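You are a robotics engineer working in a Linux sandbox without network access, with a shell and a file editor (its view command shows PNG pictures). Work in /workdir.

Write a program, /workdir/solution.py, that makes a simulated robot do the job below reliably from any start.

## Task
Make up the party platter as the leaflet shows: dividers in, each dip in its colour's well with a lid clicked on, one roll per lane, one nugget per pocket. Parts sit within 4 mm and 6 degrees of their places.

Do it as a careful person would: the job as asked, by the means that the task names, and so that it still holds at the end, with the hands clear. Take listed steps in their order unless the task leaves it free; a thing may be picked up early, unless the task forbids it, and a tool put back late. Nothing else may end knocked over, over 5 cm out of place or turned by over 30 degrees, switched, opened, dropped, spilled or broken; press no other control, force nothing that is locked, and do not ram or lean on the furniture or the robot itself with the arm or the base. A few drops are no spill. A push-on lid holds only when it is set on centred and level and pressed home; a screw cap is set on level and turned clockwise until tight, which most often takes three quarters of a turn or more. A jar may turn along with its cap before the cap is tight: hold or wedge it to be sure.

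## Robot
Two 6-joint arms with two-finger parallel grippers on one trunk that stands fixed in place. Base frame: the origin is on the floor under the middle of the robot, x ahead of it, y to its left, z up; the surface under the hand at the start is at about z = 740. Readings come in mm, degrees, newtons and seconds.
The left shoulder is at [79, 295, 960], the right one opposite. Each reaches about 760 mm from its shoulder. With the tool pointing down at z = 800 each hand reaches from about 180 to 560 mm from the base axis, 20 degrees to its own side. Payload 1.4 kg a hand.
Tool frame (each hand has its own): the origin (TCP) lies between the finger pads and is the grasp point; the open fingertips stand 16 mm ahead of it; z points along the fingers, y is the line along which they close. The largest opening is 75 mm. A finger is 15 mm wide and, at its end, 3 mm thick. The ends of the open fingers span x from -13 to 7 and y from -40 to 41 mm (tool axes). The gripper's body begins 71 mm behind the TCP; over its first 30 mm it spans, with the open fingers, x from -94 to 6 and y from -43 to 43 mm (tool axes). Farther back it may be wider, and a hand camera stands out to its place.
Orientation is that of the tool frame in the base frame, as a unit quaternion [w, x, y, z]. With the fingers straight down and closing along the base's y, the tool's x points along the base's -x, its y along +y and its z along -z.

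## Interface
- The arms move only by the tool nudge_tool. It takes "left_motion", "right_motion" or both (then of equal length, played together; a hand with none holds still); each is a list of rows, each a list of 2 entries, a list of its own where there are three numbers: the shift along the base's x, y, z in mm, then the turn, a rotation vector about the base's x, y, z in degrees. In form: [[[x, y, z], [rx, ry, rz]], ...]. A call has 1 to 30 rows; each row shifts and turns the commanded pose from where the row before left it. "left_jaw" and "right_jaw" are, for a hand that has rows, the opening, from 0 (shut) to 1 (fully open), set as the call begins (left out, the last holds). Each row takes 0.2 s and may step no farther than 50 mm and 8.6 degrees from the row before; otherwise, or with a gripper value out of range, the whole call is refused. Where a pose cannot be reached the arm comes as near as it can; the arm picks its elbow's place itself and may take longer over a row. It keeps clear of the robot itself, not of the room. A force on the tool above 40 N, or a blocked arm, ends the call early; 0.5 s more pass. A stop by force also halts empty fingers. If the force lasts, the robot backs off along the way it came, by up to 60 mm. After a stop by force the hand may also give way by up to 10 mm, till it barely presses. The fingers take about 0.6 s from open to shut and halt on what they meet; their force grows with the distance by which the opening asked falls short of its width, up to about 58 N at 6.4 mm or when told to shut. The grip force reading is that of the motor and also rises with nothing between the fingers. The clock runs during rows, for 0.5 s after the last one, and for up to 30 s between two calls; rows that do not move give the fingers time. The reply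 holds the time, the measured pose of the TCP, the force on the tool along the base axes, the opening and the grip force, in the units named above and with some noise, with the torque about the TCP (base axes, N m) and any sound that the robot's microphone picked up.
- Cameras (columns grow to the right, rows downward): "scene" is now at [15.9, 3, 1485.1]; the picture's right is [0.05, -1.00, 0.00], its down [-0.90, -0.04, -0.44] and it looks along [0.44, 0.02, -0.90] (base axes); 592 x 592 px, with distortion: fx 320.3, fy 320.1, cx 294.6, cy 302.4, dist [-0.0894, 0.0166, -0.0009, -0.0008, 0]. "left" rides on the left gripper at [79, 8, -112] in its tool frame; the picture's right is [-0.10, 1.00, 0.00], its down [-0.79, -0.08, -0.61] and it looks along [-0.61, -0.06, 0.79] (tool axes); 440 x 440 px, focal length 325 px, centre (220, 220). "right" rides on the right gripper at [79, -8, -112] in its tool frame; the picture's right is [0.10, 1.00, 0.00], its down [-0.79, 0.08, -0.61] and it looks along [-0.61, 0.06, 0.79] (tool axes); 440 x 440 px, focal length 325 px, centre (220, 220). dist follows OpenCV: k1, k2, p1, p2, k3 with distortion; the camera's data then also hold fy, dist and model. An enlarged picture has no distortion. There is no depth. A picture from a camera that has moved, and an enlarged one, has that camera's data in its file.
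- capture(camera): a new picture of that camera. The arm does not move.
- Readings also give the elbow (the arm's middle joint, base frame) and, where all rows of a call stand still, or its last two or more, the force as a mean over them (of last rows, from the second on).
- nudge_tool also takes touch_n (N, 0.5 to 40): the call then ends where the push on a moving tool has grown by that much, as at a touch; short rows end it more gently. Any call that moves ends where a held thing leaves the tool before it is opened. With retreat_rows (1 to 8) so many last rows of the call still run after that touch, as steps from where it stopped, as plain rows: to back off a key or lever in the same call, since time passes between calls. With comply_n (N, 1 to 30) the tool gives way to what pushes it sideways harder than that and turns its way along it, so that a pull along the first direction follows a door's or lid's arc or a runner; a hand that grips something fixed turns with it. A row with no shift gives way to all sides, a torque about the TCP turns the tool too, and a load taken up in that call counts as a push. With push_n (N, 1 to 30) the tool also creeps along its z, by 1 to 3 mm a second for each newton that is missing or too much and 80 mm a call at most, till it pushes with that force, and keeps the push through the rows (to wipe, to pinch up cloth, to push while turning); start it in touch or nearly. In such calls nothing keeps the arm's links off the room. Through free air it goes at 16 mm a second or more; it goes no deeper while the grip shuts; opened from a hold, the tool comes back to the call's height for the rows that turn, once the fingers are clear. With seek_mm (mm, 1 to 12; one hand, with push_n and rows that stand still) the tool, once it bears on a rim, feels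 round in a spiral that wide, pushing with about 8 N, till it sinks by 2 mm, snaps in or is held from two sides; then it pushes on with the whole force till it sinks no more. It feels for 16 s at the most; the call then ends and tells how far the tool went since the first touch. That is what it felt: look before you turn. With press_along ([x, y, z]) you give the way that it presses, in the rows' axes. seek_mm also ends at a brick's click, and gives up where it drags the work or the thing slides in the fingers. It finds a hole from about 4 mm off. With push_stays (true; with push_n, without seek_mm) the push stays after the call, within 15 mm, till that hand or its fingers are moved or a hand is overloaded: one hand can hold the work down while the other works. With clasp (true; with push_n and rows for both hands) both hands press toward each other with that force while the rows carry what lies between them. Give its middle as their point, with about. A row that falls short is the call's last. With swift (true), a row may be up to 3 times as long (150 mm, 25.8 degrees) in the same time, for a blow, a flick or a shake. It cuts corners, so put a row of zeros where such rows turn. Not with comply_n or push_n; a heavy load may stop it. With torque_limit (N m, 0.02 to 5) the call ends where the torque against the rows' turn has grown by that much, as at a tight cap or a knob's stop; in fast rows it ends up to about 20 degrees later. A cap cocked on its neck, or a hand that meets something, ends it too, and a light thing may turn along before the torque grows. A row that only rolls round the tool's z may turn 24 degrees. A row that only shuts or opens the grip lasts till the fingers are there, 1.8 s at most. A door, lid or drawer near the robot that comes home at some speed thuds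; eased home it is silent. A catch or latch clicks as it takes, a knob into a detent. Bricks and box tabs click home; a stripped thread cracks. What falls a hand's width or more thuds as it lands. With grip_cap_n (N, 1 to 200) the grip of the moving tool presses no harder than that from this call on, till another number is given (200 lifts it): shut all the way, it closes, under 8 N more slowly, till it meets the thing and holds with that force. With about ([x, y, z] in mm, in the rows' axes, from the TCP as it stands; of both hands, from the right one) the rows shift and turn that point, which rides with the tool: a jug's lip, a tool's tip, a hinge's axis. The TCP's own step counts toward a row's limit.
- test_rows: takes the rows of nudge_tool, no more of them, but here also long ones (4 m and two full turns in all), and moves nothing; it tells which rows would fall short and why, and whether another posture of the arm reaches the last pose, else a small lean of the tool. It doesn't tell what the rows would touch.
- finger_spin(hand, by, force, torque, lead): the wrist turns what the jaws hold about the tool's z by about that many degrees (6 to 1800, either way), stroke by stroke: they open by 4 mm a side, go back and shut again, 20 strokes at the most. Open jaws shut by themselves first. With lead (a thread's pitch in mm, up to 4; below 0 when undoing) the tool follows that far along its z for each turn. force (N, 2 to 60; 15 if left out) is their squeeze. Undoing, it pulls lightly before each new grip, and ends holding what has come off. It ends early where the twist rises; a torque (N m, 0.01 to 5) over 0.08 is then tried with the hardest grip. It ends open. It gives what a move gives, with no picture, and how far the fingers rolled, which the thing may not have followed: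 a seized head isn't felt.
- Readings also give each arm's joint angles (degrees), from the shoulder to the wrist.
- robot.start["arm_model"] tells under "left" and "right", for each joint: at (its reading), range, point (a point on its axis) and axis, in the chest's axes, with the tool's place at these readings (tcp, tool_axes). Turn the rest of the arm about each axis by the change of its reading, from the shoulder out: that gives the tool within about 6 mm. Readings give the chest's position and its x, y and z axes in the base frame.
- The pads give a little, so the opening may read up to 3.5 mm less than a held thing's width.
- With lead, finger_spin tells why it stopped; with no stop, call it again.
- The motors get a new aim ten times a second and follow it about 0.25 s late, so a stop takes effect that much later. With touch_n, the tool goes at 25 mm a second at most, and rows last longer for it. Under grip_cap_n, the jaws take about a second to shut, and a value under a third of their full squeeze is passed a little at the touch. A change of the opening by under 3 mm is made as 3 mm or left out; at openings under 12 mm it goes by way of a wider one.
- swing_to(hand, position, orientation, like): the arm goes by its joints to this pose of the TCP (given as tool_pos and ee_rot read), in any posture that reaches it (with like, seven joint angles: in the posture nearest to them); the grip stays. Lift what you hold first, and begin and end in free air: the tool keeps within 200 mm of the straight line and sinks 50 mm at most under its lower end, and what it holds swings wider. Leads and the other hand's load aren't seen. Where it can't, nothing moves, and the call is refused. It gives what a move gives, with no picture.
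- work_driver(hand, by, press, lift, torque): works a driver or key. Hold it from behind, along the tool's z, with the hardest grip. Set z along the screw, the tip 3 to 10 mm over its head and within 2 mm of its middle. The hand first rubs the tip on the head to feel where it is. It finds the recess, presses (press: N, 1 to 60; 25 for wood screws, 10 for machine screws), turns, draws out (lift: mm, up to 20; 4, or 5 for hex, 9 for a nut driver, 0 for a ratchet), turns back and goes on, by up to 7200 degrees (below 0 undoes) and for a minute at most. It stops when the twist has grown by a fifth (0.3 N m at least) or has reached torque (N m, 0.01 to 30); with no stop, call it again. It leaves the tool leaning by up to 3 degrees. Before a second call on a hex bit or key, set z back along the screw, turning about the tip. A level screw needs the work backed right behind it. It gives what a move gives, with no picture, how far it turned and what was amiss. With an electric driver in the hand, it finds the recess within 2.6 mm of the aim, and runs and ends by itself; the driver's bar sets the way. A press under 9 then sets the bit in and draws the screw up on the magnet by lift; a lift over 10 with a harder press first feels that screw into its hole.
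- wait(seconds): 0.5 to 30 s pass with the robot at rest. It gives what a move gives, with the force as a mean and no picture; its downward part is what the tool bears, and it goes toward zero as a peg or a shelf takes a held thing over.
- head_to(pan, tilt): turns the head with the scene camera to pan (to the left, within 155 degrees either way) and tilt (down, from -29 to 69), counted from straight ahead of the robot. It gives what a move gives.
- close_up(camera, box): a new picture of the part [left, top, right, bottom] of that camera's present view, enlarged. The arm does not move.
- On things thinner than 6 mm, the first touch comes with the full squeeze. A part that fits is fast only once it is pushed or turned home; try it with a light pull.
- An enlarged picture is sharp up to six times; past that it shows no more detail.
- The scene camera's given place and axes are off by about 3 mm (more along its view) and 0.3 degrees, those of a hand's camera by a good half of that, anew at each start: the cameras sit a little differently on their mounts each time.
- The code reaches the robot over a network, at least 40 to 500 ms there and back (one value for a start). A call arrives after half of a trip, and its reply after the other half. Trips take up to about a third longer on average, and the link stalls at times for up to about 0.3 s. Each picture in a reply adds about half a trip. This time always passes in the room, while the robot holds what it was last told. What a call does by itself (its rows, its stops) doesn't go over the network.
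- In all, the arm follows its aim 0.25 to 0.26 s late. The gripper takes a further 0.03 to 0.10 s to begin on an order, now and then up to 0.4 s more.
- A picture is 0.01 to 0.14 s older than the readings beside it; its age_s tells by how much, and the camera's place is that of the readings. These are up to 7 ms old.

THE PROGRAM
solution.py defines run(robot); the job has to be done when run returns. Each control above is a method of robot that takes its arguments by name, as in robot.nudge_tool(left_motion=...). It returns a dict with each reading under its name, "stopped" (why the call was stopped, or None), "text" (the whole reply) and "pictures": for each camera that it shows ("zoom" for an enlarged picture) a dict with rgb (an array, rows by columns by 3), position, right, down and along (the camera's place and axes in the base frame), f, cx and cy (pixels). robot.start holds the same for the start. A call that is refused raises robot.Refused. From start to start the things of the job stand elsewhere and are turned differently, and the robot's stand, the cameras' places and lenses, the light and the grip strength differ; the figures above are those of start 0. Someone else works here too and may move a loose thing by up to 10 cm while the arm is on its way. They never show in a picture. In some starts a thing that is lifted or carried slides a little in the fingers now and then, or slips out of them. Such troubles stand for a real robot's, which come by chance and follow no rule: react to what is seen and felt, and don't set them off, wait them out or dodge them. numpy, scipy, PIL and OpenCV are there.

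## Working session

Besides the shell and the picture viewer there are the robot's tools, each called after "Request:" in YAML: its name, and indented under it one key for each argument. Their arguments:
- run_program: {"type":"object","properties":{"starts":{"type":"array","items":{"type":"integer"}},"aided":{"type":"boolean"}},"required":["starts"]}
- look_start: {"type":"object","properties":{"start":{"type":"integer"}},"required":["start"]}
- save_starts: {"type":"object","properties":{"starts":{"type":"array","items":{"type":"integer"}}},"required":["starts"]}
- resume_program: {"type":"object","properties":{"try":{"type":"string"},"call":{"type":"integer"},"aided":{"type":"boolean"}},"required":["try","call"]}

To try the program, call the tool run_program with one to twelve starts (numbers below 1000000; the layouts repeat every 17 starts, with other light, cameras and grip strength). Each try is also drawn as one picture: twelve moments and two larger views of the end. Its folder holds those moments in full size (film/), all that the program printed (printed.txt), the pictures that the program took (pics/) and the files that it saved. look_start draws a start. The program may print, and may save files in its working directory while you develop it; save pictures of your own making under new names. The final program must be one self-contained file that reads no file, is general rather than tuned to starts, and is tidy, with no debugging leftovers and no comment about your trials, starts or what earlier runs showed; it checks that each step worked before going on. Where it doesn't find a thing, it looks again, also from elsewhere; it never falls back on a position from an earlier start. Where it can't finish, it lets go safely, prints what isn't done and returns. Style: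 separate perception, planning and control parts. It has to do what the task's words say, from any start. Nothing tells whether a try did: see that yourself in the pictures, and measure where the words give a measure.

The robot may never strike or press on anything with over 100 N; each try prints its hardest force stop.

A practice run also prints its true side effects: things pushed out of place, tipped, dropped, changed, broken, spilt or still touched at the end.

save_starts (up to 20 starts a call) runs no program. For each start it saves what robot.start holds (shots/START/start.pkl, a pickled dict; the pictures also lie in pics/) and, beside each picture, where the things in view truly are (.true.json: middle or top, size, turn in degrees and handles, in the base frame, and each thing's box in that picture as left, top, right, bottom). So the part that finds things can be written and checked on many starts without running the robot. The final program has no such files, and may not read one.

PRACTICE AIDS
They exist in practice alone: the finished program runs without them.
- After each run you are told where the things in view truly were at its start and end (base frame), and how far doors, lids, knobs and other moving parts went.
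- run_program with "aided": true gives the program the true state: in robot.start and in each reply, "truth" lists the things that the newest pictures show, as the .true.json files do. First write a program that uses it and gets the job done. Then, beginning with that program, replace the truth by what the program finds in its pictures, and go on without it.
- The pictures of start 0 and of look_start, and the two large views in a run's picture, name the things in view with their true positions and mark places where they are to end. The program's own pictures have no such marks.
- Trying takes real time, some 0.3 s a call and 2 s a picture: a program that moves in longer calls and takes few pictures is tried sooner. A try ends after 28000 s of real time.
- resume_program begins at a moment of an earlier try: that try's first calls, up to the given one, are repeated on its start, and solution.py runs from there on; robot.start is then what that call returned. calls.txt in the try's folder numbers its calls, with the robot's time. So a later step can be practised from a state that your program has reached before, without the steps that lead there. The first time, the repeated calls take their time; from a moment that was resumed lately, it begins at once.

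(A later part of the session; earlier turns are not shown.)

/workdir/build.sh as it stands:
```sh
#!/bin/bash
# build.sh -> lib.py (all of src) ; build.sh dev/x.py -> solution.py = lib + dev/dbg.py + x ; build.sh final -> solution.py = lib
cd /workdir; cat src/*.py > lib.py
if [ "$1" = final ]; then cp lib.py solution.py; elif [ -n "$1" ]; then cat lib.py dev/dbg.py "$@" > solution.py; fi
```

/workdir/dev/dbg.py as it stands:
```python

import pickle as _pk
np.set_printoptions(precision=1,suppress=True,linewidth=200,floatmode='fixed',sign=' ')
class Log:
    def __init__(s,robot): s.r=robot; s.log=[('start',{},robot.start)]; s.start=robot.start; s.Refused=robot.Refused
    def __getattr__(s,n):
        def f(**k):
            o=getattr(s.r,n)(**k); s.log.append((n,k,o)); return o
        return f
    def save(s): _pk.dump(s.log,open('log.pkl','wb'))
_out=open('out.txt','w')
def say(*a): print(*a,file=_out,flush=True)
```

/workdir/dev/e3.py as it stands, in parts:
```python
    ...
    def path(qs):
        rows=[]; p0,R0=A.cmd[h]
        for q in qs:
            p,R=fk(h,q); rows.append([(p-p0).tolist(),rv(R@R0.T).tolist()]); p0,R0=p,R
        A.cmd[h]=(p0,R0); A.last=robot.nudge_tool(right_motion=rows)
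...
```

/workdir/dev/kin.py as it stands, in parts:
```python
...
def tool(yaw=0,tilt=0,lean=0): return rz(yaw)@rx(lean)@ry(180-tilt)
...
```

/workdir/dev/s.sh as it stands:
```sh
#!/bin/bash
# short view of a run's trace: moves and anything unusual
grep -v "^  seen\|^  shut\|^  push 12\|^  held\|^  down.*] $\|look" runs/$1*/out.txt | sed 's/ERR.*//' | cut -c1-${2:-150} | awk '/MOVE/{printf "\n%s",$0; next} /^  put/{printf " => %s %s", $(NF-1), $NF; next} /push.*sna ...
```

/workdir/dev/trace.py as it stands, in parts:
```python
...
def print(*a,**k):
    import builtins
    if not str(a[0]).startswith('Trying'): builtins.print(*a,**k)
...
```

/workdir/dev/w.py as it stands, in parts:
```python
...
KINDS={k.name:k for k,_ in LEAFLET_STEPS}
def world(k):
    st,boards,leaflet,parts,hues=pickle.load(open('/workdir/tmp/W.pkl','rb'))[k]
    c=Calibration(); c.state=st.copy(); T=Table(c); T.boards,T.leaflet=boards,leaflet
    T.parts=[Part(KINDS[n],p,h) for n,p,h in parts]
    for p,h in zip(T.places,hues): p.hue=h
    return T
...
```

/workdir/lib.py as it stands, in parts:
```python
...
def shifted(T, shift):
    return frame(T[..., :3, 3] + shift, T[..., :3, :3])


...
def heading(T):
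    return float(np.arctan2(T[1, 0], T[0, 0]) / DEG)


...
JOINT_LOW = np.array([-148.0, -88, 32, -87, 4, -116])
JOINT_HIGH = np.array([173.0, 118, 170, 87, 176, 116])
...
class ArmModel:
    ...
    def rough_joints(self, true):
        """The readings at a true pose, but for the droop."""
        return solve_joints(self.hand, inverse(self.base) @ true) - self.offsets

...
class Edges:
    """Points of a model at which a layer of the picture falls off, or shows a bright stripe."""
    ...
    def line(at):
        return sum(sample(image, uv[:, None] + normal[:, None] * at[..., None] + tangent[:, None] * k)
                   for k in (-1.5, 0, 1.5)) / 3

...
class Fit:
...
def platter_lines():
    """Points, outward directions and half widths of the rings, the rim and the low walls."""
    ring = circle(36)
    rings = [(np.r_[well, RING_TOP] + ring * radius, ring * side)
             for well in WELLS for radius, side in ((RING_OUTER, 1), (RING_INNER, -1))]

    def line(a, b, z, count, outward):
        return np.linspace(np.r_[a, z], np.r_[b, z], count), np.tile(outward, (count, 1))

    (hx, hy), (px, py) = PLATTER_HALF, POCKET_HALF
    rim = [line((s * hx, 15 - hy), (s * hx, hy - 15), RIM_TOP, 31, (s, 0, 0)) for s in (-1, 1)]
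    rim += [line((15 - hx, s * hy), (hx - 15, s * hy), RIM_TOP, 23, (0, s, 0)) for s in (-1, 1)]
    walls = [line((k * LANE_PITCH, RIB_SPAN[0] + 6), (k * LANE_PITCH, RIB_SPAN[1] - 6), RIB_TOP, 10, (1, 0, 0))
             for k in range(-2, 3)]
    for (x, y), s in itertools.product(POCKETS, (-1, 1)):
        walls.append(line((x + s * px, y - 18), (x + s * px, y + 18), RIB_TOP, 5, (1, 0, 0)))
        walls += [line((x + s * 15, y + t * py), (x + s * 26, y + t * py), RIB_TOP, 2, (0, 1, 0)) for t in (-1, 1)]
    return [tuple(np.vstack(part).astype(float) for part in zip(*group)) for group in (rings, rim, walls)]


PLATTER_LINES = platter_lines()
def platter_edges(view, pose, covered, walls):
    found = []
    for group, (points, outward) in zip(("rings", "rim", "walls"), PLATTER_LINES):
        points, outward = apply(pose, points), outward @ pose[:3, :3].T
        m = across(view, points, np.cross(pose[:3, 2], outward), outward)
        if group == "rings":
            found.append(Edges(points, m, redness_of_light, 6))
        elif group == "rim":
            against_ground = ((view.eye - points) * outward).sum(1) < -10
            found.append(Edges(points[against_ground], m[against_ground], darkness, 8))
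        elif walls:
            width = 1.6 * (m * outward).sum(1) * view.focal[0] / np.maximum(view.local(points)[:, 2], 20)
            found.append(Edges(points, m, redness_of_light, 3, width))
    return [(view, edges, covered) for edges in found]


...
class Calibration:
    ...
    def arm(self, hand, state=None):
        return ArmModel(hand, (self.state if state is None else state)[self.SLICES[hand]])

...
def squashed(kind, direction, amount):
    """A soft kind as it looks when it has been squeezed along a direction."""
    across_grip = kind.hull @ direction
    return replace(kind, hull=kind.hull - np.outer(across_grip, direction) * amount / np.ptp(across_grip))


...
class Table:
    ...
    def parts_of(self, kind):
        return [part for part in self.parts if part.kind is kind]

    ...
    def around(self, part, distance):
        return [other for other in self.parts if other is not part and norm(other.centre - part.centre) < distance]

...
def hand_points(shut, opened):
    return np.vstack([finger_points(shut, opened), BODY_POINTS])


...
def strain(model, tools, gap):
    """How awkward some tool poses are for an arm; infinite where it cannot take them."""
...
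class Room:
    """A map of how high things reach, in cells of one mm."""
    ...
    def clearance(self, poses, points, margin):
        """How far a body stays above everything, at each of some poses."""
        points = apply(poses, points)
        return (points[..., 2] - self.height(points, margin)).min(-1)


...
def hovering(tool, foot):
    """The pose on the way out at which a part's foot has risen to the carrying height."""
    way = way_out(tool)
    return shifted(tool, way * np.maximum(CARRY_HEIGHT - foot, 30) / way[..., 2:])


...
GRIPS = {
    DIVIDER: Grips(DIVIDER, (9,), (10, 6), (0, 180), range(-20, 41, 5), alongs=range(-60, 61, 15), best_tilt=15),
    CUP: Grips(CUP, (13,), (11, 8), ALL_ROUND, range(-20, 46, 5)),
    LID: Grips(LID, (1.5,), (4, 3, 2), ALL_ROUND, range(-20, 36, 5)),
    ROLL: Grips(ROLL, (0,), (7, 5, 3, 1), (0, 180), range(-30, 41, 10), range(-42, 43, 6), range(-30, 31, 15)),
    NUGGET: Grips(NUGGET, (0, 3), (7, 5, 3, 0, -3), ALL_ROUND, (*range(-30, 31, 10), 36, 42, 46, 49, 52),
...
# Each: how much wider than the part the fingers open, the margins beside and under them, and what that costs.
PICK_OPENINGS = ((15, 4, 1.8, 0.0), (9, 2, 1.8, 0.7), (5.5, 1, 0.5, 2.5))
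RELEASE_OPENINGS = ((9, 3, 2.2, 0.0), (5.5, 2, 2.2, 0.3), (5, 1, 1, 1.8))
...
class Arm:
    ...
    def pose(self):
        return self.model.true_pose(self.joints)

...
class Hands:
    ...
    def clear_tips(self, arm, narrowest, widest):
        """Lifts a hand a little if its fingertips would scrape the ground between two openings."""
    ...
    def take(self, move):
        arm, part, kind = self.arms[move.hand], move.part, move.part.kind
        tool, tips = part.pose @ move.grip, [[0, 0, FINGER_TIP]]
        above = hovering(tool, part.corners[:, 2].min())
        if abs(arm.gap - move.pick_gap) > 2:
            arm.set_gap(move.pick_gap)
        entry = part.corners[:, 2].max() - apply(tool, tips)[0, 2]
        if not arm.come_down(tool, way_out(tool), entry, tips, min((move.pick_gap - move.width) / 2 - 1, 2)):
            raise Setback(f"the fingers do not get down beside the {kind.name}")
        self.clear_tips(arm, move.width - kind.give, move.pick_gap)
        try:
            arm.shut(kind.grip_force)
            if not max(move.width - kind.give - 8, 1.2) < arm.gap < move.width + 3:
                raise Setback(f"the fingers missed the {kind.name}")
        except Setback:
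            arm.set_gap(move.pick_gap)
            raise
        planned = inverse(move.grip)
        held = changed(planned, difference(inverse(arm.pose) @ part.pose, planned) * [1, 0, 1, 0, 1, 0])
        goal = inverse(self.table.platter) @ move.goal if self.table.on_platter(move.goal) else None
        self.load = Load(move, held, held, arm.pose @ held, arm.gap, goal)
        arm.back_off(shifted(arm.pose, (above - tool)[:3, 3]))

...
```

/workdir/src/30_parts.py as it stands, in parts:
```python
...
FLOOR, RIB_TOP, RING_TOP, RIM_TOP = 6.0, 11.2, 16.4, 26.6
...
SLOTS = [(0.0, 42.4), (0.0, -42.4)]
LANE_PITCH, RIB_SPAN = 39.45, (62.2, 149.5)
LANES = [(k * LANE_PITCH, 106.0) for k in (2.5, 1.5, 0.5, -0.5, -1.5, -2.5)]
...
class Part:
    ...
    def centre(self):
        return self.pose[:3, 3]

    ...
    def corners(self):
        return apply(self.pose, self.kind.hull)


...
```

```bash
cd /workdir && python3 - <<'E'
import sys; sys.path[:0]=['dev']; from ed import *
sub('30','(62.2, 149.5)','(62.4, 149.1)')
sub('50','"""Points, outward directions and half widths of the rings, the rim and the low walls."""','"""Points and outward directions of the rings, the rim, the low walls and the ends of the lanes\' ribs."""')
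sub('50','''    return [tuple(np.vstack(part).astype(float) for part in zip(*group)) for group in (rings, rim, walls)]''',
'''    ends = [line((-2 * LANE_PITCH, y), (2 * LANE_PITCH, y), RIB_TOP, 5, (0, s, 0)) for y, s in zip(RIB_SPAN, (-1, 1))]
    return [tuple(np.vstack(part).astype(float) for part in zip(*group)) for group in (rings, rim, walls, ends)]''')
sub('50','zip(("rings", "rim", "walls"), PLATTER_LINES)','zip(("rings", "rim", "walls", "ends"), PLATTER_LINES)')
sub('50','''        elif walls:
''','''        elif walls and group == "ends":
            found.append(Edges(points, m, redness_of_light, 3))
        elif walls:
''')
sub('55','''    across_grip = kind.hull @ direction
    return replace(kind, hull=kind.hull - np.outer(across_grip, direction) * amount / np.ptp(across_grip))''',
'''    across_grip = kind.hull @ direction
    share = amount / np.ptp(across_grip)
    return replace(kind, hull=(kind.hull - np.outer(across_grip, direction) * share) * [1 + share / 4, 1, 1])''')
E
./build.sh; cat dev/p1.py; cat > dev/p2.py <<'E'
from w import *
k=int(sys.argv[1]); T=world(k); kind=KINDS[sys.argv[2]]
part=min(T.parts_of(kind),key=lambda p:p.centre[0]); print(part.centre,heading(part.pose),[p.centre for p in T.around(part,110)],'board',[b[:2,3] for b in T.boards],[heading(b) for b in T.boards])
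room=Room(T,without=part); G=GRIPS[kind]; foot=part.corners[:,2].min()
R=G.tools[:,:3,:3]; lean=np.degrees(np.arcsin(R[:,2,1])).round(); tilt=np.degrees(np.arctan2(-R[:,2,0],-R[:,2,2])).round()
for hand in ('left',):
    m=T.calibration.arm(hand); tools=part.pose@G.tools; q=m.rough_joints(tools); slack=np.nan_to_num(np.minimum(q-JOINT_LOW,JOINT_HIGH-q),nan=-1)
    reach=slack.min(-1)>0; s0=np.isfinite(strain(m,tools,34)); ab=hovering(tools,foot); s1=np.isfinite(strain(m,ab,34)); s2=np.isfinite(strain(m,shifted(tools,(ab-tools)[:,:3,3]*.3),34))
    cl=room.clearance(tools,hand_points(28,33.5),1)
    for l in np.unique(lean):
        a=lean==l; print(l,a.sum(),'reach',(a&reach).sum(),'plate',(a&s0).sum(),'above',(a&s0&s1&s2).sum(),'best clearance',cl[a&s0].max(initial=-99).round(1),cl[a&s0&s1&s2].max(initial=-99).round(1),'limit',(slack[a]<=0).sum(0))
E
cd dev; python3 p2.py 0 roll
```

```text
import sys; sys.path[:0]=['dev']
from w import *
def desc(m):
    R=m.grip[:3,:3]; lean=np.degrees(np.arcsin(R[2,1])); tilt=np.degrees(np.arctan2(-R[2,0],-R[2,2])); yaw=np.degrees(np.arctan2(-R[0,1],R[1,1]))
    return '%s %s(%d,%d)->(%d,%d)%s c%.1f y%d t%d l%d a%d g%d/%d/%d'%(m.hand[0],m.part.kind.name,*m.part.centre[:2],*m.goal[:2,3],'' if m.place else '*',m.cost,round(yaw),round(tilt),round(lean),m.grip[0,3]*(m.part.kind in(ROLL,DIVIDER)),m.width,m.pick_gap,m.release_gap)
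if __name__=='__main__':
  for k in map(int,sys.argv[1:]):
    T=world(k); T.clips=[p.pose for p in T.parts_of(DIVIDER)]; print('== layout',k)
    t=time.time(); n=0
    for kind,_ in LEAFLET_STEPS:
        for it in range(14):
            todo=[pl for pl in T.places_of(kind) if not T.occupant(pl)]
            if not todo: break
            m=Planner(T).next_move(todo)
            if not m: print('   NONE',kind.name,[T.goal(pl)[:2,3] for pl in todo],[p.centre[:2] for p in T.parts_of(kind) if not T.settled(p)]); break
            if m.cost>2.5 or not m.place: print('  ',desc(m))
            m.part.pose=m.goal; n+=1
    print('   %d moves %.0fs'%(n,time.time()-t))
[ 177.6  399.7  758.6] 89.38957560710831 [array([ 236.3,  390.9,  759.0])] board [array([ 340.5,  298.0]), array([ 348.5, -330.0])] [0.0, 0.5]
-42.0 320 reach 212 plate 76 above 76 best clearance -2.0 -2.0 limit [  0  34  76  31   0  36]
-36.0 320 reach 192 plate 50 above 41 best clearance -0.3 -0.3 limit [  0  29  80  24   0  49]
-30.0 320 reach 182 plate 12 above 0 best clearance -99.0 -99.0 limit [  0  26  78   8   0  60]
-24.0 320 reach 179 plate 12 above 0 best clearance -99.0 -99.0 limit [  0   0  72   0   0  69]
-18.0 320 reach 176 plate 12 above 0 best clearance -99.0 -99.0 limit [  0   0  68   0   0  76]
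-12.0 320 reach 176 plate 8 above 0 best clearance -99.0 -99.0 limit [  0   0  60   0   0  84]
-6.0 320 reach 176 plate 8 above 0 best clearance -99.0 -99.0 limit [  0   0  48   0   0  96]
0.0 320 reach 189 plate 8 above 0 best clearance -99.0 -99.0 limit [  0   0  35   0   0  96]
6.0 320 reach 164 plate 8 above 0 best clearance -99.0 -99.0 limit [   0    0   63    0    0  104]
12.0 320 reach 160 plate 8 above 0 best clearance -99.0 -99.0 limit [   0    0   80    0    0  104]
18.0 320 reach 160 plate 8 above 0 best clearance -4.2 -99.0 limit [   0    0   88    0    0  113]
24.0 320 reach 160 plate 8 above 0 best clearance -3.3 -99.0 limit [   0    2   92    4    0  116]
30.0 320 reach 160 plate 8 above 8 best clearance -3.2 -3.2 limit [   0   29   92   13    0  116]
36.0 320 reach 160 plate 46 above 46 best clearance -0.2 -0.2 limit [   0   43   92   39    0  124]
42.0 320 reach 160 plate 135 above 130 best clearance -2.9 -2.9 limit [   0   40   92   43    0  125]
```

```bash
cd /workdir && python3 - <<'E'
import sys; sys.path[:0]=['dev']; from ed import *
sub('75','(5.5, 1, 0.5, 2.5))','(5.5, 1, 0.5, 2.5), (6, 1, -1, 8.0))')
E
./build.sh; (python3 dev/p1.py 0 1 2 3 4 5 6 7 8 > tmp/pa.txt &  python3 dev/p1.py 9 10 11 12 13 14 15 16 > tmp/pb.txt; wait); cat tmp/pa.txt tmp/pb.txt | awk '/layout|NONE|moves/{print; next} {split($4,a,"c"); c=substr($3,2)+0; if (c>6.5) print}'
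```

```text
== layout 0
   l roll(177,399)->(325,300)* c27.3 y180 t0 l-36 a-15 g27/33/32
   l nugget(623,236)->(271,-94) c8.2 y90 t36 l0 a0 g48/64/58
   21 moves 21s
== layout 1
   l nugget(751,225)->(325,250)* c24.7 y-30 t52 l-14 a0 g44/53/49
   21 moves 26s
== layout 2
   l nugget(629,310)->(272,-44) c7.3 y-90 t30 l0 a0 g48/64/58
   20 moves 15s
== layout 3
   l roll(194,305)->(325,275)* c8.1 y180 t0 l-18 a0 g28/38/34
   l nugget(476,203)->(325,225)* c7.1 y180 t0 l0 a0 g35/51/45
   r nugget(195,174)->(321,-148) c7.9 y105 t0 l7 a0 g48/63/53
   22 moves 36s
== layout 4
   NONE roll [array([ 214.3,  122.8])] []
   NONE nugget [array([242.2, -60.2])] []
   18 moves 13s
== layout 5
   l nugget(190,287)->(265,-30) c6.7 y75 t-20 l0 a0 g49/64/58
   20 moves 15s
== layout 6
   l nugget(630,259)->(342,-32) c7.6 y-165 t-30 l-7 a0 g36/52/46
   20 moves 19s
== layout 7
   l roll(623,331)->(400,300)* c7.9 y180 t40 l6 a22 g28/43/37
   l nugget(467,200)->(300,250)* c6.8 y0 t0 l0 a0 g35/51/45
   22 moves 67s
== layout 8
   l nugget(632,297)->(325,250)* c7.0 y180 t0 l-14 a0 g36/45/41
   21 moves 20s
== layout 9
   l nugget(767,246)->(350,250)* c20.5 y-150 t52 l7 a0 g40/55/49
   21 moves 48s
== layout 10
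   NONE nugget [array([449.5, -44.0]), array([371.5, -44.1])] []
   19 moves 40s
== layout 11
   21 moves 21s
== layout 12
   21 moves 38s
== layout 13
   l roll(566,483)->(300,375)* c7.4 y0 t20 l-12 a-19 g28/37/37
   21 moves 62s
== layout 14
   NONE roll [array([ 244.8,  205.0])] []
   19 moves 12s
== layout 15
   l nugget(552,201)->(300,225)* c6.9 y0 t20 l0 a0 g35/51/45
   l nugget(681,246)->(370,-144) c7.5 y0 t36 l0 a0 g35/51/41
   22 moves 44s
== layout 16
   l nugget(184,324)->(275,250)* c7.8 y-105 t-20 l0 a0 g49/64/58
   21 moves 41s
```

```bash
cd /workdir && python3 - <<'E'
import sys; sys.path[:0]=['dev']; from ed import *
sub('85','''        self.clear_tips(arm, move.width - kind.give, move.pick_gap)
''','''        leaning = abs(tool[2, 1]) > 0.3      # then the lower finger leaves the ground as it shuts
        self.clear_tips(arm, move.width - kind.give, move.width if leaning else move.pick_gap)
''')
E
./build.sh dev/trace.py && python3 -c "import solution"
```

```text
(no output)
```

Request:
run_program:
  starts: [0,1,3,4]
  aided: true

```text
start 0: the program ran to its end; ended at 1558 s after 733 calls; force stops 0; side effects: none; picture: runs/024_start0/film.png
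truly, at the start (base frame, mm): party platter middle [350.0, -16.0, 755.0], turned -90.0 degrees; platter divider middle [345.0, -393.0, 767.0], turned -90.0 degrees; platter divider middle [345.0, -439.0, 767.0], turned -90.0 degrees; golden spring roll middle [177.0, 400.0, 760.0], turned 90.0 degrees; golden spring roll middle [239.0, 393.0, 760.0], turned 90.0 degrees; golden spring roll middle [316.0, 351.0, 760.0], turned -89.0 degrees; golden spring roll middle [374.0, 357.0, 760.0], turned -93.0 degrees; golden spring roll middle [432.0, 351.0, 760.0], turned -88.0 degrees; golden spring roll middle [490.0, 357.0, 760.0], turned -91.0 degrees; golden nugget middle [217.0, 282.0, 759.0], turned -3.0 degrees; golden nugget middle [254.0, 195.0, 759.0], turned -100.0 degrees; golden nugget middle [316.0, 220.0, 759.0], turned 92.0 degrees; golden nugget middle [374.0, 228.0, 759.0], turned -87.0 degrees; golden nugget middle [626.0, 238.0, 751.0], turned -133.0 degrees; golden nugget middle [490.0, 228.0, 759.0], turned -94.0 degrees; chilli dip cup middle [335.0, -239.0, 764.0], turned -90.0 degrees
truly, at the end (base frame, mm): party platter middle [350.0, -16.0, 755.0], turned -90.0 degrees; platter divider middle [349.0, -58.0, 765.0], turned -90.0 degrees; platter divider middle [349.0, 26.0, 765.0], turned -90.0 degrees; golden spring roll middle [177.0, 400.0, 760.0], turned 90.0 degrees; golden spring roll middle [289.0, 90.0, 758.0], turned 89.0 degrees; golden spring roll middle [409.0, 90.0, 758.0], turned -89.0 degrees; golden spring roll middle [330.0, 91.0, 758.0], turned -89.0 degrees; golden spring roll middle [370.0, 91.0, 758.0], turned -91.0 degrees; golden spring roll middle [448.0, 89.0, 758.0], turned -89.0 degrees; golden nugget middle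 [349.0, -93.0, 757.0], turned 179.0 degrees; golden nugget middle [427.0, -152.0, 757.0], turned -179.0 degrees; golden nugget middle [270.0, -153.0, 757.0], turned -179.0 degrees; golden nugget middle [428.0, -94.0, 757.0], turned -1.0 degrees; golden nugget middle [274.0, -95.0, 757.0], turned 180.0 degrees; golden nugget middle [349.0, -153.0, 757.0], turned 179.0 degrees; chilli dip cup middle [272.0, -17.0, 762.0], turned -91.0 degrees
Not done: roll 6

start 1: the program ran to its end; ended at 1813 s after 803 calls; force stops 0; side effects: none; picture: runs/024_start1/film.png
truly, at the start (base frame, mm): party platter middle [409.0, -13.0, 755.0], turned -90.0 degrees; platter divider middle [445.0, -393.0, 767.0], turned -90.0 degrees; platter divider middle [445.0, -439.0, 767.0], turned -90.0 degrees; golden spring roll middle [294.0, 422.0, 760.0], turned 90.0 degrees; golden spring roll middle [342.0, 377.0, 760.0], turned -91.0 degrees; golden spring roll middle [400.0, 372.0, 760.0], turned -88.0 degrees; golden spring roll middle [458.0, 380.0, 760.0], turned -92.0 degrees; golden spring roll middle [516.0, 375.0, 760.0], turned -87.0 degrees; golden spring roll middle [594.0, 432.0, 760.0], turned 0.0 degrees; golden nugget middle [287.0, 239.0, 759.0], turned -84.0 degrees; golden nugget middle [401.0, 244.0, 759.0], turned -124.0 degrees; golden nugget middle [461.0, 251.0, 759.0], turned -86.0 degrees; golden nugget middle [548.0, 245.0, 759.0], turned 143.0 degrees; golden nugget middle [753.0, 226.0, 751.0], turned 60.0 degrees; chilli dip cup middle [477.0, -246.0, 764.0], turned -152.0 degrees; mustard dip cup middle [563.0, -241.0, 764.0], turned 57.0 degrees
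truly, at the end (base frame, mm): party platter middle [409.0, -13.0, 755.0], turned -90.0 degrees; platter divider middle [408.0, -55.0, 765.0], turned -90.0 degrees; platter divider middle [408.0, 29.0, 765.0], turned -90.0 degrees; golden spring roll middle [508.0, 94.0, 758.0], turned 90.0 degrees; golden spring roll middle [469.0, 93.0, 758.0], turned -90.0 degrees; golden spring roll middle [388.0, 93.0, 758.0], turned -90.0 degrees; golden spring roll middle [428.0, 93.0, 758.0], turned 90.0 degrees; golden spring roll middle [348.0, 93.0, 758.0], turned -93.0 degrees; golden spring roll middle [311.0, 92.0, 758.0], turned -89.0 degrees; golden nugget middle [486.0, -150.0, 757.0], turned -179.0 degrees; golden nugget middle [330.0, -148.0, 757.0], turned 179.0 degrees; golden nugget middle [410.0, -148.0, 757.0], turned -2.0 degrees; golden nugget middle [409.0, -92.0, 757.0], turned -2.0 degrees; golden nugget middle [487.0, -92.0, 757.0], turned -180.0 degrees; golden nugget middle [777.0, 232.0, 751.0], turned 28.0 degrees; chilli dip cup middle [331.0, -14.0, 762.0], turned -151.0 degrees
Not done: nugget 6

start 3: the program ran to its end; ended at 3254 s after 1523 calls; force stops 0; side effects: none; picture: runs/024_start3/film.png
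truly, at the start (base frame, mm): party platter middle [365.0, -75.0, 755.0], turned -91.0 degrees; platter divider middle [327.0, -462.0, 767.0], turned -91.0 degrees; platter divider middle [326.0, -508.0, 767.0], turned -91.0 degrees; golden spring roll middle [200.0, 301.0, 760.0], turned -87.0 degrees; golden spring roll middle [258.0, 307.0, 760.0], turned -92.0 degrees; golden spring roll middle [316.0, 301.0, 760.0], turned -89.0 degrees; golden spring roll middle [374.0, 307.0, 760.0], turned -93.0 degrees; golden spring roll middle [432.0, 301.0, 760.0], turned -88.0 degrees; golden spring roll middle [490.0, 307.0, 760.0], turned -91.0 degrees; golden nugget middle [200.0, 170.0, 759.0], turned -85.0 degrees; golden nugget middle [258.0, 178.0, 759.0], turned -96.0 degrees; golden nugget middle [316.0, 170.0, 759.0], turned 92.0 degrees; golden nugget middle [388.0, 147.0, 759.0], turned -63.0 degrees; golden nugget middle [617.0, 183.0, 751.0], turned 11.0 degrees; golden nugget middle [479.0, 198.0, 759.0], turned 156.0 degrees; chilli dip cup middle [353.0, -317.0, 764.0], turned -93.0 degrees
truly, at the end (base frame, mm): party platter middle [365.0, -75.0, 755.0], turned -90.0 degrees; platter divider middle [365.0, -33.0, 765.0], turned -91.0 degrees; platter divider middle [366.0, -116.0, 765.0], turned -90.0 degrees; golden spring roll middle [266.0, 32.0, 758.0], turned -91.0 degrees; golden spring roll middle [426.0, 32.0, 758.0], turned -91.0 degrees; golden spring roll middle [386.0, 32.0, 758.0], turned -90.0 degrees; golden spring roll middle [307.0, 31.0, 758.0], turned -91.0 degrees; golden spring roll middle [347.0, 32.0, 758.0], turned -90.0 degrees; golden spring roll middle [465.0, 30.0, 758.0], turned -90.0 degrees; golden nugget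 middle [288.0, -152.0, 757.0], turned -1.0 degrees; golden nugget middle [441.0, -212.0, 757.0], turned -178.0 degrees; golden nugget middle [365.0, -210.0, 757.0], turned 0.0 degrees; golden nugget middle [286.0, -211.0, 757.0], turned 0.0 degrees; golden nugget middle [365.0, -153.0, 757.0], turned -1.0 degrees; golden nugget middle [445.0, -153.0, 757.0], turned -5.0 degrees; chilli dip cup middle [288.0, -74.0, 762.0], turned -92.0 degrees
The platter is made up.

start 4: the program ran to its end; ended at 1992 s after 867 calls; force stops 0; side effects: none; picture: runs/024_start4/film.png
truly, at the start (base frame, mm): party platter middle [317.0, 20.0, 755.0], turned -88.0 degrees; platter divider middle [339.0, -377.0, 767.0], turned -89.0 degrees; platter divider middle [340.0, -423.0, 767.0], turned -89.0 degrees; golden spring roll middle [189.0, 436.0, 760.0], turned -85.0 degrees; golden spring roll middle [246.0, 444.0, 760.0], turned -90.0 degrees; golden spring roll middle [305.0, 440.0, 760.0], turned -87.0 degrees; golden spring roll middle [362.0, 448.0, 760.0], turned -91.0 degrees; golden spring roll middle [421.0, 443.0, 760.0], turned -86.0 degrees; golden spring roll middle [531.0, 478.0, 756.0], turned 137.0 degrees; golden nugget middle [193.0, 305.0, 759.0], turned -83.0 degrees; golden nugget middle [251.0, 315.0, 759.0], turned -94.0 degrees; golden nugget middle [309.0, 309.0, 759.0], turned 94.0 degrees; golden nugget middle [367.0, 319.0, 759.0], turned -85.0 degrees; golden nugget middle [425.0, 313.0, 759.0], turned 88.0 degrees; golden nugget middle [479.0, 354.0, 759.0], turned 97.0 degrees; chilli dip cup middle [327.0, -223.0, 764.0], turned -89.0 degrees
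truly, at the end (base frame, mm): party platter middle [317.0, 20.0, 755.0], turned -88.0 degrees; platter divider middle [318.0, -22.0, 765.0], turned -88.0 degrees; platter divider middle [314.0, 62.0, 765.0], turned -88.0 degrees; golden spring roll middle [213.0, 121.0, 758.0], turned -88.0 degrees; golden spring roll middle [293.0, 124.0, 758.0], turned -89.0 degrees; golden spring roll middle [372.0, 129.0, 758.0], turned 92.0 degrees; golden spring roll middle [332.0, 127.0, 758.0], turned -87.0 degrees; golden spring roll middle [409.0, 129.0, 758.0], turned -88.0 degrees; golden spring roll middle [254.0, 122.0, 758.0], turned 92.0 degrees; golden nugget middle [242.0, -62.0, 757.0], turned -1.0 degrees; golden nugget middle [323.0, -115.0, 757.0], turned -177.0 degrees; golden nugget middle [322.0, -58.0, 757.0], turned -175.0 degrees; golden nugget middle [399.0, -54.0, 757.0], turned -1.0 degrees; golden nugget middle [244.0, -119.0, 757.0], turned 1.0 degrees; golden nugget middle [402.0, -113.0, 757.0], turned -177.0 degrees; chilli dip cup middle [238.0, 16.0, 762.0], turned -85.0 degrees
The platter is made up.
```

```bash
cd /workdir; for s in 0 1 3 4; do tail -1 runs/024_start$s/out.txt; done; cat > dev/u.sh <<'E'
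#!/bin/bash
# only the unusual moves of a run
dev/s.sh $1 ${2:-150} | grep -v "tips up.*\] *$" | awk '/MOVE/ && !/\*/ { c=$6; sub(/c/,"",c); if ($0 ~ /=>/ && $(NF-1-($NF=="snap"))+0<2.8 && $(NF-($NF=="snap"))+0<4) next } /tips up.*=>/ {if ($(NF-1-($NF=="snap"))+0<2.8 && $(NF-($NF=="snap"))+0<4) next} {print}'
E
chmod +x dev/u.sh; dev/s.sh 024_start0 | head -70
```

```text
real 648 s
real 757 s
real 1498 s
real 816 s

#29 survey [2, 3, 3, 5, 6]
ready [2, 3, 3, 6, 6] platter [349.1 -16.5  -0.1] offsets [ 0.9 -1.2  0.6] [-0.2 -1.8 -2.5]
#31 t71 MOVE r divider(347,-438)->(349,25) c0.0 y0 t15 l0 a-1 g4/19/14 => 0.4 0.2]
#64 t147 MOVE r divider(347,-392)->(349,-58) c0.1 y0 t15 l0 a13 g4/19/14 => 0.1 0.4]
#100 t221 MOVE r dip(239,-239)->(427,-16) c0.0 y-60 t0 l0 a0 g50/66/60 => 1.2 1.9]
#127 t281 MOVE r dip(429,-239)->(349,-16) c0.0 y0 t0 l0 a0 g51/66/60 => 1.7 1.9]
#154 t333 MOVE r dip(333,-239)->(271,-16) c0.0 y0 t0 l0 a0 g51/66/60 => 1.1 1.1]
#179 t379 MOVE r lid(379,-322)->(427,-16) c0.0 y105 t0 l0 a0 g56/72/66 => 1.9 0.7] snap
#220 t439 MOVE r lid(238,-326)->(349,-16) c0.2 y-30 t-5 l0 a0 g56/72/66 => 1.1 0.5] snap
#260 t528 MOVE r lid(533,-317)->(271,-16) c1.1 y30 t20 l0 a0 g56/72/66 => 1.7 0.5] snap
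#301 t646 MOVE l roll(487,354)->(448,89) c1.0 y180 t0 l0 a0 g28/43/33
  tips up #324 [-0.1 -0.2  0.3] => 1.9 1.3]
#327 t698 MOVE l roll(314,348)->(408,89) c1.0 y180 t0 l0 a0 g28/43/33 => 1.6 3.5]
#352 t748 MOVE l roll(432,354)->(369,89) c1.0 y180 t0 l0 a0 g28/43/33 => 2.7 3.5]
#376 t795 MOVE l roll(375,359)->(329,89) c1.0 y180 t0 l0 a0 g28/43/33 => 3.9 4.1]
#400 t618 MOVE r roll(329,85)->(329,89) c3.0 y0 t10 l0 a12 g28/37/33 => 1.5 0.9]
#427 t849 MOVE l roll(368,86)->(369,90) c3.8 y180 t0 l0 a0 g28/33/33 => 0.4 3.9]
#455 t955 MOVE l roll(239,394)->(290,89) c0.7 y180 t0 l0 a0 g28/43/37 => 1.8 2.2]
#479 t906 MOVE r nugget(252,193)->(427,-151) c2.3 y180 t20 l0 a0 g35/51/45
  tips up #505 [ 0.2 -0.4  2.9] => 1.5 0.4]
#508 t1015 MOVE l nugget(487,226)->(350,-152) c2.9 y0 t-20 l0 a0 g35/51/45 => 1.7 2.5]
#534 t1132 MOVE l nugget(314,220)->(272,-152) c2.0 y0 t0 l0 a0 g35/51/45 => 2.3 1.2]
#560 t1193 MOVE l nugget(373,228)->(427,-94) c3.6 y0 t30 l0 a0 g35/51/41
  tips up #582 [ 0.3 -0.5  1.0] => 2.8 3.6]
#585 t1079 MOVE r nugget(430,-96)->(427,-94) c1.7 y0 t0 l0 a0 g35/45/45
  tips up #609 [-1.0 -0.3  0.7] => 0.5 7.4]
#612 t1303 MOVE r nugget(428,-94)->(428,-94) c1.7 y0 t0 l0 a0 g35/45/45
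  tips up #635 [-1.1 -0.1  0.9] => 0.6 1.9]
#638 t1254 MOVE l nugget(215,282)->(350,-94) c3.9 y15 t-20 l0 a0 g37/52/46 => 1.8 1.6]
#664 t1410 MOVE l nugget(623,236)->(272,-94) c8.1 y90 t30 l0 a0 g48/58/58
  tips up #688 [-0.2  0.8  2.9] => 5.2 1.5]
#691 t1471 MOVE l nugget(273,-99)->(272,-94) c1.0 y180 t0 l0 a0 g35/51/45
  tips up #713 [ 0.5 -1.3  2.2] => 2.6 0.8]
#721 survey [2, 3, 3, 6, 6]
#721 t1527 MOVE l roll(445,88)->(448,89) c3.5 y180 t0 l0 a0 g28/33/33
  sight #723 left False (26, 29) [ 0.0  0.0  0.0]
#727 survey [2, 3, 3, 6, 6]
#727 t1542 MOVE l roll(445,88)->(448,89) c3.5 y180 t0 l0 a0 g28/33/33
  sight #729 left False (16, 18) [ 0.0  0.0  0.0]
#733 survey [2, 3, 3, 6, 6]
END #733 t 1557.8 [('d', 2.0, 0.1), ('d', 2.0, 0.1), ('d', 1.2, 1.9), ('d', 1.7, 1.9), ('d', 1.1, 1.1), ('l', 1.8, 0.4), ('l', 0.9, 0.4), ('l', 1.2, 0
platter [350.5 -16.3   0.1]
real 648 s
```

```bash
cd /workdir && for s in 1 4; do echo "=== $s"; dev/u.sh 024_start$s 130; done
```

```text
=== 1

#29 survey [2, 3, 3, 6, 6]
ready [2, 3, 3, 6, 6] platter [408.1 -14.0   0.1] offsets [-1.8  2.4  0.0] [ 1.6 -1.1  5.4]
#63 t149 MOVE r divider(444,-392)->(407,-56) c0.6 y0 t15 l0 a-17 g4/19/14
  down #94 12 miss [ 5.5  4.5  6.5  0.7 -1.1  0.1] JAM
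  push 9 None [ 1.2 -0.8 -0.1  1.1  2.3  0.5] [0.0, 2.0, 10.2]   => 0.2 0.2]
#231 t529 MOVE r lid(353,-315)->(408,-13) c0.2 y-60 t0 l0 a0 g56/72/66
  down #250 7 miss [ 0.5  0.0  4.3 -0.1  0.1 -0.1] JAM
  down #260 7 miss [ 0.7  1.1  5.7  0.3 -0.1 -0.1] JAM => 1.0 0.2] snap
#351 t796 MOVE l roll(339,377)->(467,91) c1.0 y180 t0 l0 a0 g28/43/33
#455 t1014 MOVE l roll(513,378)->(348,91) c1.0 y180 t0 l0 a0 g28/43/33
#481 t1069 MOVE l roll(591,434)->(309,91) c4.7 y0 t40 l0 a-8 g28/43/33
#507 t714 MOVE r nugget(285,236)->(486,-150) c4.5 y180 t36 l0 a0 g35/51/45
#533 t1142 MOVE l nugget(581,377)->(408,-150) c4.8 y0 t42 l0 a0 g35/51/45 => 3.4 1.6]
#634 t1443 MOVE l nugget(459,251)->(408,-92) c3.3 y0 t20 l0 a0 g35/51/41
#664 t1508 MOVE l nugget(749,225)->(350,250)* c21.2 y-45 t52 l-7 a0 g48/64/58
#667 t1521 MOVE l nugget(748,228)->(325,250)* c22.9 y-45 t52 l-14 a0 g48/57/57
#680 SETBACK the fingers missed the nugget (61, 68)
#686 survey [2, 3, 3, 6, 6]
#686 t1562 MOVE l nugget(759,227)->(350,250)* c27.2 y-30 t52 l-20 a0 g43/53/53
#689 t1573 MOVE l nugget(756,227)->(350,250)* c26.7 y165 t52 l-20 a0 g37/42/46
#691 t1578 MOVE l nugget(755,228)->(350,250)* c25.0 y-30 t52 l-14 a0 g44/53/53
#693 t1583 MOVE l nugget(758,232)->(350,250)* c27.2 y-30 t52 l-20 a0 g43/53/53
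#705 SETBACK the fingers missed the nugget (42, 48)
#711 survey [2, 3, 3, 6, 6]
#714 survey [2, 3, 3, 6, 6]
#739 t1676 MOVE l roll(308,86)->(309,91) c4.2 y0 t0 l0 a-15 g28/33/33
#770 survey [2, 3, 3, 6, 6]
#797 t1799 MOVE l roll(348,90)->(348,91) c3.5 y180 t0 l0 a0 g28/33/33
#803 survey [2, 3, 3, 6, 6]
END #803 t 1811.7 [('d', 1.8, 0.2), ('d', 1.7, 0.2), ('d', 1.3, 2.2), ('d', 1.9, 3.3), ('d', 1.2, 1.2), ('l', 1.8, 0.3), ('l', 1.3
platter [408.1 -14.0   0.1]
real 757 s
=== 4

#29 survey [2, 3, 3, 5, 6]
ready [2, 3, 3, 6, 6] platter [ 317.0   20.6    2.2] offsets [-3.9 -0.8  4.6] [-1.9  0.6  0.9]
#65 t161 MOVE r divider(339,-375)->(318,-22) c0.7 y0 t5 l0 a0 g4/19/14
  down #91 7 miss [-3.2  0.3 17.7  0.4  1.0  0.2] JAM
  down #104 8 miss [-1.9  0.4 17.3  0.3  0.8  0.2] JAM
  down #119 10 miss [-1.4  1.0 18.5  0.6  0.8  0.2] JAM
  down #131 7 miss [-1.0  0.4 19.3  0.4  0.5  0.0] JAM
  down #143 7 miss [-1.0 -0.5 17.1  0.2  0.7 -0.0] JAM
#145 SETBACK the divider does not go in (33, 33)
#154 survey [2, 3, 3, 6, 6] => 0.3 0.5]
#415 t967 MOVE l roll(361,445)->(331,126) c1.6 y180 t0 l0 a0 g28/43/33 => 2.9 3.1]
#565 t1321 MOVE l nugget(249,314)->(321,-115) c2.3 y180 t20 l0 a0 g35/51/45
#592 t1386 MOVE l nugget(425,312)->(243,-118) c1.3 y0 t0 l0 a0 g35/51/45
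#618 t1446 MOVE l nugget(367,317)->(397,-54) c2.5 y0 t20 l0 a0 g35/51/41 => 3.2 7.2]
#645 t818 MOVE r nugget(400,-55)->(397,-54) c1.7 y0 t0 l0 a0 g35/45/45
#703 t1645 MOVE l nugget(193,305)->(325,300)* c7.5 y30 t-20 l0 a0 g40/55/49 => -0.3 -0.0]
#727 t1699 MOVE l nugget(326,299)->(241,-60) c0.7 y0 t0 l0 a0 g35/51/45 => 1.2 5.9]
#752 t1751 MOVE l nugget(241,-61)->(241,-60) c1.7 y0 t0 l0 a0 g35/45/45
#805 survey [2, 3, 3, 6, 6]
#805 t1853 MOVE l roll(407,128)->(410,130) c3.5 y180 t0 l0 a0 g28/33/33
  sight #807 left False (21, 23) [ 0.0  0.0  0.0]
#837 survey [2, 3, 3, 6, 6]
#837 t1926 MOVE l roll(407,128)->(410,130) c3.5 y180 t0 l0 a0 g28/33/33
  sight #839 left False (18, 20) [ 0.0  0.0  0.0]
#867 survey [2, 3, 3, 6, 6]
END #867 t 1990.4 [('d', 1.0, 0.2), ('d', 1.3, 0.2), ('d', 1.3, 2.1), ('d', 1.5, 1.7), ('d', 0.9, 0.8), ('l', 1.9, 0.4), ('l', 0.9
platter [ 316.1   20.4    2.3]
real 816 s
```

```bash
cd /workdir && dev/u.sh 024_start3 130
```

```text
#31 survey [2, 3, 3, 6, 6]
ready [2, 3, 3, 6, 6] platter [364.9 -75.0  -0.5] offsets [ 1.0 -0.2 -2.7] [ 4.5  0.2 -3.8]
#64 t149 MOVE r divider(327,-503)->(364,-117) c0.5 y0 t15 l0 a-2 g4/19/14
  down #91 8 miss [ 1.6  0.4 19.4  0.1 -0.1 -0.0] JAM
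  down #107 11 miss [ 2.5  2.2  6.7  0.3 -0.5  0.1] JAM
  push 9 None [-0.9  0.7 -0.4  1.2 -1.8 -0.6] [0.9, -0.4, 11.2]  ]
  down #124 11 miss [ 2.9  1.5  6.9  0.3 -0.5  0.1] JAM
  push 9 None [-1.0  0.7 -0.4  1.1 -0.9 -0.2] [-0.9, -1.3, 9.9]  ] => 1.0 0.4]
#174 t405 MOVE r dip(461,-325)->(364,-74) c0.0 y0 t0 l0 a0 g51/66/60 => 4.2 2.3]
#199 t460 MOVE r dip(369,-74)->(364,-74) c0.0 y60 t0 l0 a0 g50/66/60
  down #223 9 miss [ 0.4 -0.1  8.3 -0.0 -0.1 -0.1] JAM
  down #233 7 miss [ 1.3  1.0  7.7  0.1 -0.3 -0.3] JAM
  down #243 7 miss [ 0.7 -0.2  8.1 -0.2  0.0 -0.2] JAM
  down #253 7 miss [ 2.8  0.9  7.8  0.4 -0.3 -0.1] JAM
  down #264 8 miss [ 2.4  1.0  7.6  0.5 -0.4 -0.1] JAM
#265 SETBACK the dip does not go in (36, 60)
#272 survey [2, 3, 3, 6, 6]
  down #282 7 miss [ 2.7  1.2  8.0  0.5 -0.4 -0.2] JAM
  down #292 7 miss [ 2.7  1.7  8.0  0.6 -0.3 -0.2] JAM
  down #303 8 miss [ 3.5  2.0  8.0  0.8 -0.7  0.2] JAM
  down #313 7 miss [ 4.3  2.6  8.0  0.7 -0.8  0.2] JAM
  down #323 7 miss [ 5.2  3.1  8.1  1.1 -1.3  0.3] JAM
#325 SETBACK the dip does not go in (36, 60)
#331 survey [2, 3, 3, 6, 6]
  sight #333 right False (27, 27) [ 0.0  0.0  0.0]
  down #342 8 miss [ 6.0  3.6  8.7  1.1 -1.5  0.3] JAM
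  sight #345 right False (17, 19) [ 0.0  0.0  0.0]
  down #353 7 miss [ 5.3  3.9  8.6  1.2 -1.4  0.4] JAM
  sight #356 right False (14, 14) [ 0.0  0.0  0.0]
  down #364 7 miss [ 6.1  2.5  9.0  0.9 -1.5 -0.0] JAM
  sight #367 right False (15, 15) [ 0.0  0.0  0.0]
  down #376 8 miss [ 5.8  4.6  8.2  1.0 -1.7  0.5] JAM
  sight #379 right False (16, 17) [ 0.0  0.0  0.0]
  down #388 8 miss [ 3.6  3.7  5.7  1.4 -1.2  0.4] JAM
#390 SETBACK the dip does not go in (36, 60)
#396 survey [2, 3, 3, 6, 6]
  sight #398 right False (9, 21) [ 0.0  0.0  0.0]
  down #407 8 miss [ 4.8  3.4  8.9  1.0 -1.6  0.4] JAM
  sight #410 right False (16, 16) [ 0.0  0.0  0.0]
  down #418 7 miss [ 5.6  2.5  8.6  0.8 -1.6 -0.0] JAM
  sight #420 right False (4, 12) [ 0.0  0.0  0.0]
  down #428 7 miss [ 4.6  3.1  8.8  1.0 -1.5  0.4] JAM
  sight #431 right False (15, 15) [ 0.0  0.0  0.0]
  down #439 7 miss [ 4.3  3.9  8.2  0.9 -1.4  0.7] JAM
  sight #442 right False (10, 14) [ 0.0  0.0  0.0]
  down #450 7 miss [ 5.1  3.3  8.4  0.8 -1.5  0.3] JAM
#452 SETBACK the dip does not go in (36, 60)
#459 survey [2, 3, 3, 6, 6]
  sight #462 right False (9, 13) [ 0.0  0.0  0.0]
  down #470 7 miss [ 4.8  3.2  8.4  0.9 -1.5  0.2] JAM
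  sight #473 right False (15, 15) [ 0.0  0.0  0.0]
  down #481 7 miss [ 4.1  2.3  8.6  0.8 -1.4  0.3] JAM
  sight #483 right False (8, 14) [ 0.0  0.0  0.0]
  down #491 7 miss [ 4.2  3.5  8.4  0.8 -1.6  0.6] JAM
  sight #494 right False (9, 13) [ 0.0  0.0  0.0]
  down #502 7 miss [ 5.1  2.6  8.8  0.7 -1.4  0.2] JAM
  sight #505 right False (16, 16) [ 0.0  0.0  0.0]
  down #514 8 miss [ 4.6  3.4  8.3  0.8 -1.5  0.3] JAM
#516 SETBACK the dip does not go in (36, 60)
#522 survey [2, 3, 3, 6, 6]
  sight #525 right False (10, 15) [ 0.0  0.0  0.0]
  down #533 7 miss [ 5.0  3.0  8.8  0.8 -1.7  0.5] JAM
  sight #535 right False (7, 15) [ 0.0  0.0  0.0]
  down #543 7 miss [ 4.7  2.6  8.5  1.0 -1.4  0.4] JAM
  sight #546 right False (10, 15) [ 0.0  0.0  0.0]
  down #554 7 miss [ 3.6  3.4  8.3  0.8 -1.2  0.4] JAM
  sight #556 right False (8, 14) [ 0.0  0.0  0.0]
  down #564 7 miss [ 5.5  2.4  8.7  1.0 -1.6  0.2] JAM
  sight #567 right False (9, 14) [ 0.0  0.0  0.0]
  down #577 9 miss [ 5.4  3.2  8.7  1.1 -1.8  0.1] JAM
#579 SETBACK the dip does not go in (36, 60)
#585 survey [2, 3, 3, 6, 6]
  sight #588 right False (11, 15) [ 0.0  0.0  0.0]
  down #597 8 miss [ 1.1  2.5  4.6  1.1 -0.9  0.6] JAM
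  sight #600 right False (9, 10) [ 0.0  0.0  0.0]
  down #609 8 miss [ 1.4  2.7  5.1  0.9 -0.7  0.5] JAM
  sight #612 right False (7, 11) [ 0.0  0.0  0.0]
  down #621 8 miss [ 1.4  3.5  4.9  1.0 -0.7  0.4] JAM
  sight #624 right False (10, 10) [ 0.0  0.0  0.0]
  down #634 9 miss [ 1.7  2.9  4.9  0.8 -0.9  0.5] JAM
  sight #637 right False (11, 11) [ 0.0  0.0  0.0]
  down #646 8 miss [ 2.8  2.5  7.7  0.8 -1.1  0.4] JAM
#647 SETBACK the dip does not go in (36, 60)
#654 survey [2, 3, 3, 6, 6]
  sight #657 right False (8, 12) [ 0.0  0.0  0.0]
  down #666 8 miss [ 4.3  4.2  6.7  1.2 -1.8  0.4] JAM
  sight #669 right False (9, 10) [ 0.0  0.0  0.0]
  down #678 8 miss [ 1.9  2.6  5.7  1.2 -1.2  0.4] JAM
  sight #681 right False (7, 9) [ 0.0  0.0  0.0]
  sight #692 right False (16, 17) [ 0.0  0.0  0.0]
#692 SETBACK the dip is not where it was put (0, 0)
#696 survey [2, 3, 3, 6, 6]
#721 t1483 MOVE r lid(320,-394)->(444,-74) c0.2 y45 t0 l0 a0 g57/72/66
  down #740 6 miss [-0.4  0.5  7.0  0.1 -0.0  0.1] JAM
  down #748 6 miss [-0.0  0.7  7.4 -0.1 -0.1 -0.1] JAM
  down #757 6 miss [ 0.1  0.5  7.1  0.2 -0.0 -0.1] JAM
  down #767 8 miss [-1.1  0.2  5.4  0.3  0.0  0.0] JAM
  down #778 8 miss [ 0.1  0.5  5.4  0.1  0.0  0.2] JAM
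#780 SETBACK the lid does not go in (120, 120)
#787 survey [2, 3, 3, 6, 6] => 0.4 0.4] snap
#815 t1674 MOVE r lid(414,-408)->(366,-73) c0.3 y-60 t-5 l0 a0 g56/72/66
#817 SETBACK the lid is not where it was (9, 120)
  gone #821 [('lid', array([ 414.1, -408.9,  752.3]))]
#821 survey [2, 3, 3, 6, 6]
#895 t1865 MOVE l roll(486,306)->(465,31) c1.5 y180 t10 l0 a2 g28/43/33
#922 t1923 MOVE l roll(255,305)->(426,31) c1.0 y180 t0 l0 a0 g28/43/33 => 3.0 2.5]
#971 t2026 MOVE l roll(314,303)->(386,31) c1.4 y180 t10 l0 a2 g28/43/33
  gap short #994 33.5 27.7 => 2.7 0.3]
#999 t2093 MOVE l roll(432,302)->(347,31) c1.0 y180 t0 l0 a0 g28/43/33 => 3.0 3.4]
#1023 t2144 MOVE l roll(347,28)->(347,31) c3.5 y180 t0 l0 a0 g28/33/33
#1025 t2147 MOVE l roll(383,32)->(386,31) c5.7 y180 t0 l-6 a0 g28/33/33
#1076 t2243 MOVE l roll(374,308)->(308,32) c0.7 y180 t0 l0 a0 g28/43/37
#1101 t2295 MOVE l roll(200,302)->(268,32) c5.4 y180 t0 l-12 a0 g28/43/33
#1103 t2301 MOVE l roll(198,302)->(300,275)* c6.5 y0 t20 l12 a-4 g28/43/37 => -0.8 -0.1]
#1153 t1834 MOVE r nugget(256,178)->(443,-210) c2.2 y180 t20 l0 a0 g35/51/45
#1180 t2476 MOVE r nugget(316,171)->(365,-210) c2.3 y0 t20 l0 a0 g35/51/45
#1208 t2539 MOVE r nugget(365,-211)->(365,-210) c1.7 y0 t0 l0 a0 g35/45/45
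#1233 t2586 MOVE r nugget(387,148)->(286,-210) c3.0 y0 t-20 l0 a0 g35/51/45
#1259 t2420 MOVE l nugget(477,200)->(286,-152)* c5.5 y180 t0 l0 a0 g35/51/45
#1288 t2658 MOVE r nugget(284,-154)->(443,-153) c1.7 y0 t0 l0 a0 g35/45/45
#1315 t2790 MOVE r nugget(445,-154)->(443,-153) c1.7 y0 t0 l0 a0 g35/45/45
#1340 t2839 MOVE r nugget(445,-152)->(443,-152) c1.7 y0 t0 l0 a0 g35/45/45 => 2.3 4.8]
#1364 t2738 MOVE l nugget(614,184)->(365,-152) c3.6 y0 t30 l0 a0 g35/51/45
#1392 t2892 MOVE r nugget(200,171)->(287,-151) c6.9 y90 t0 l0 a0 g48/64/58
#1397 SETBACK the nugget is not where it was (7, 10)
#1402 survey [2, 3, 3, 6, 6]
#1402 t2983 MOVE r nugget(199,169)->(287,-151) c7.1 y90 t0 l0 a0 g48/64/58
#1405 SETBACK the nugget is not where it was (7, 8)
#1410 survey [2, 3, 3, 6, 6]
#1410 t3005 MOVE r nugget(199,169)->(287,-151) c7.0 y90 t0 l0 a0 g48/64/58
#1413 SETBACK the nugget is not where it was (11, 13)
#1418 survey [2, 3, 3, 6, 6]
#1418 t3028 MOVE r nugget(199,169)->(287,-151) c7.2 y90 t0 l0 a0 g48/64/58
#1421 SETBACK the nugget is not where it was (7, 9)
#1426 survey [2, 3, 3, 6, 6]
#1426 t3049 MOVE r nugget(199,169)->(287,-151) c7.8 y90 t0 l0 a0 g48/64/58
#1429 SETBACK the nugget is not where it was (7, 9)
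#1434 survey [2, 3, 3, 6, 6]
#1434 t3072 MOVE r nugget(199,169)->(287,-151) c7.2 y90 t0 l0 a0 g48/64/58
#1466 survey [2, 3, 3, 6, 6]
#1493 t3195 MOVE l roll(349,29)->(346,31) c3.2 y180 t0 l0 a0 g28/33/37
#1523 survey [2, 3, 3, 6, 6]
END #1523 t 3252.6 [('d', 2.0, 0.0), ('d', 1.2, 0.0), ('d', 1.4, 1.4), ('d', 3.2, 4.8), ('d', 1.5, 4.0), ('l', 1.5, 0.3), ('l', 0.
platter [366.0 -74.4  -0.3]
real 1498 s
```

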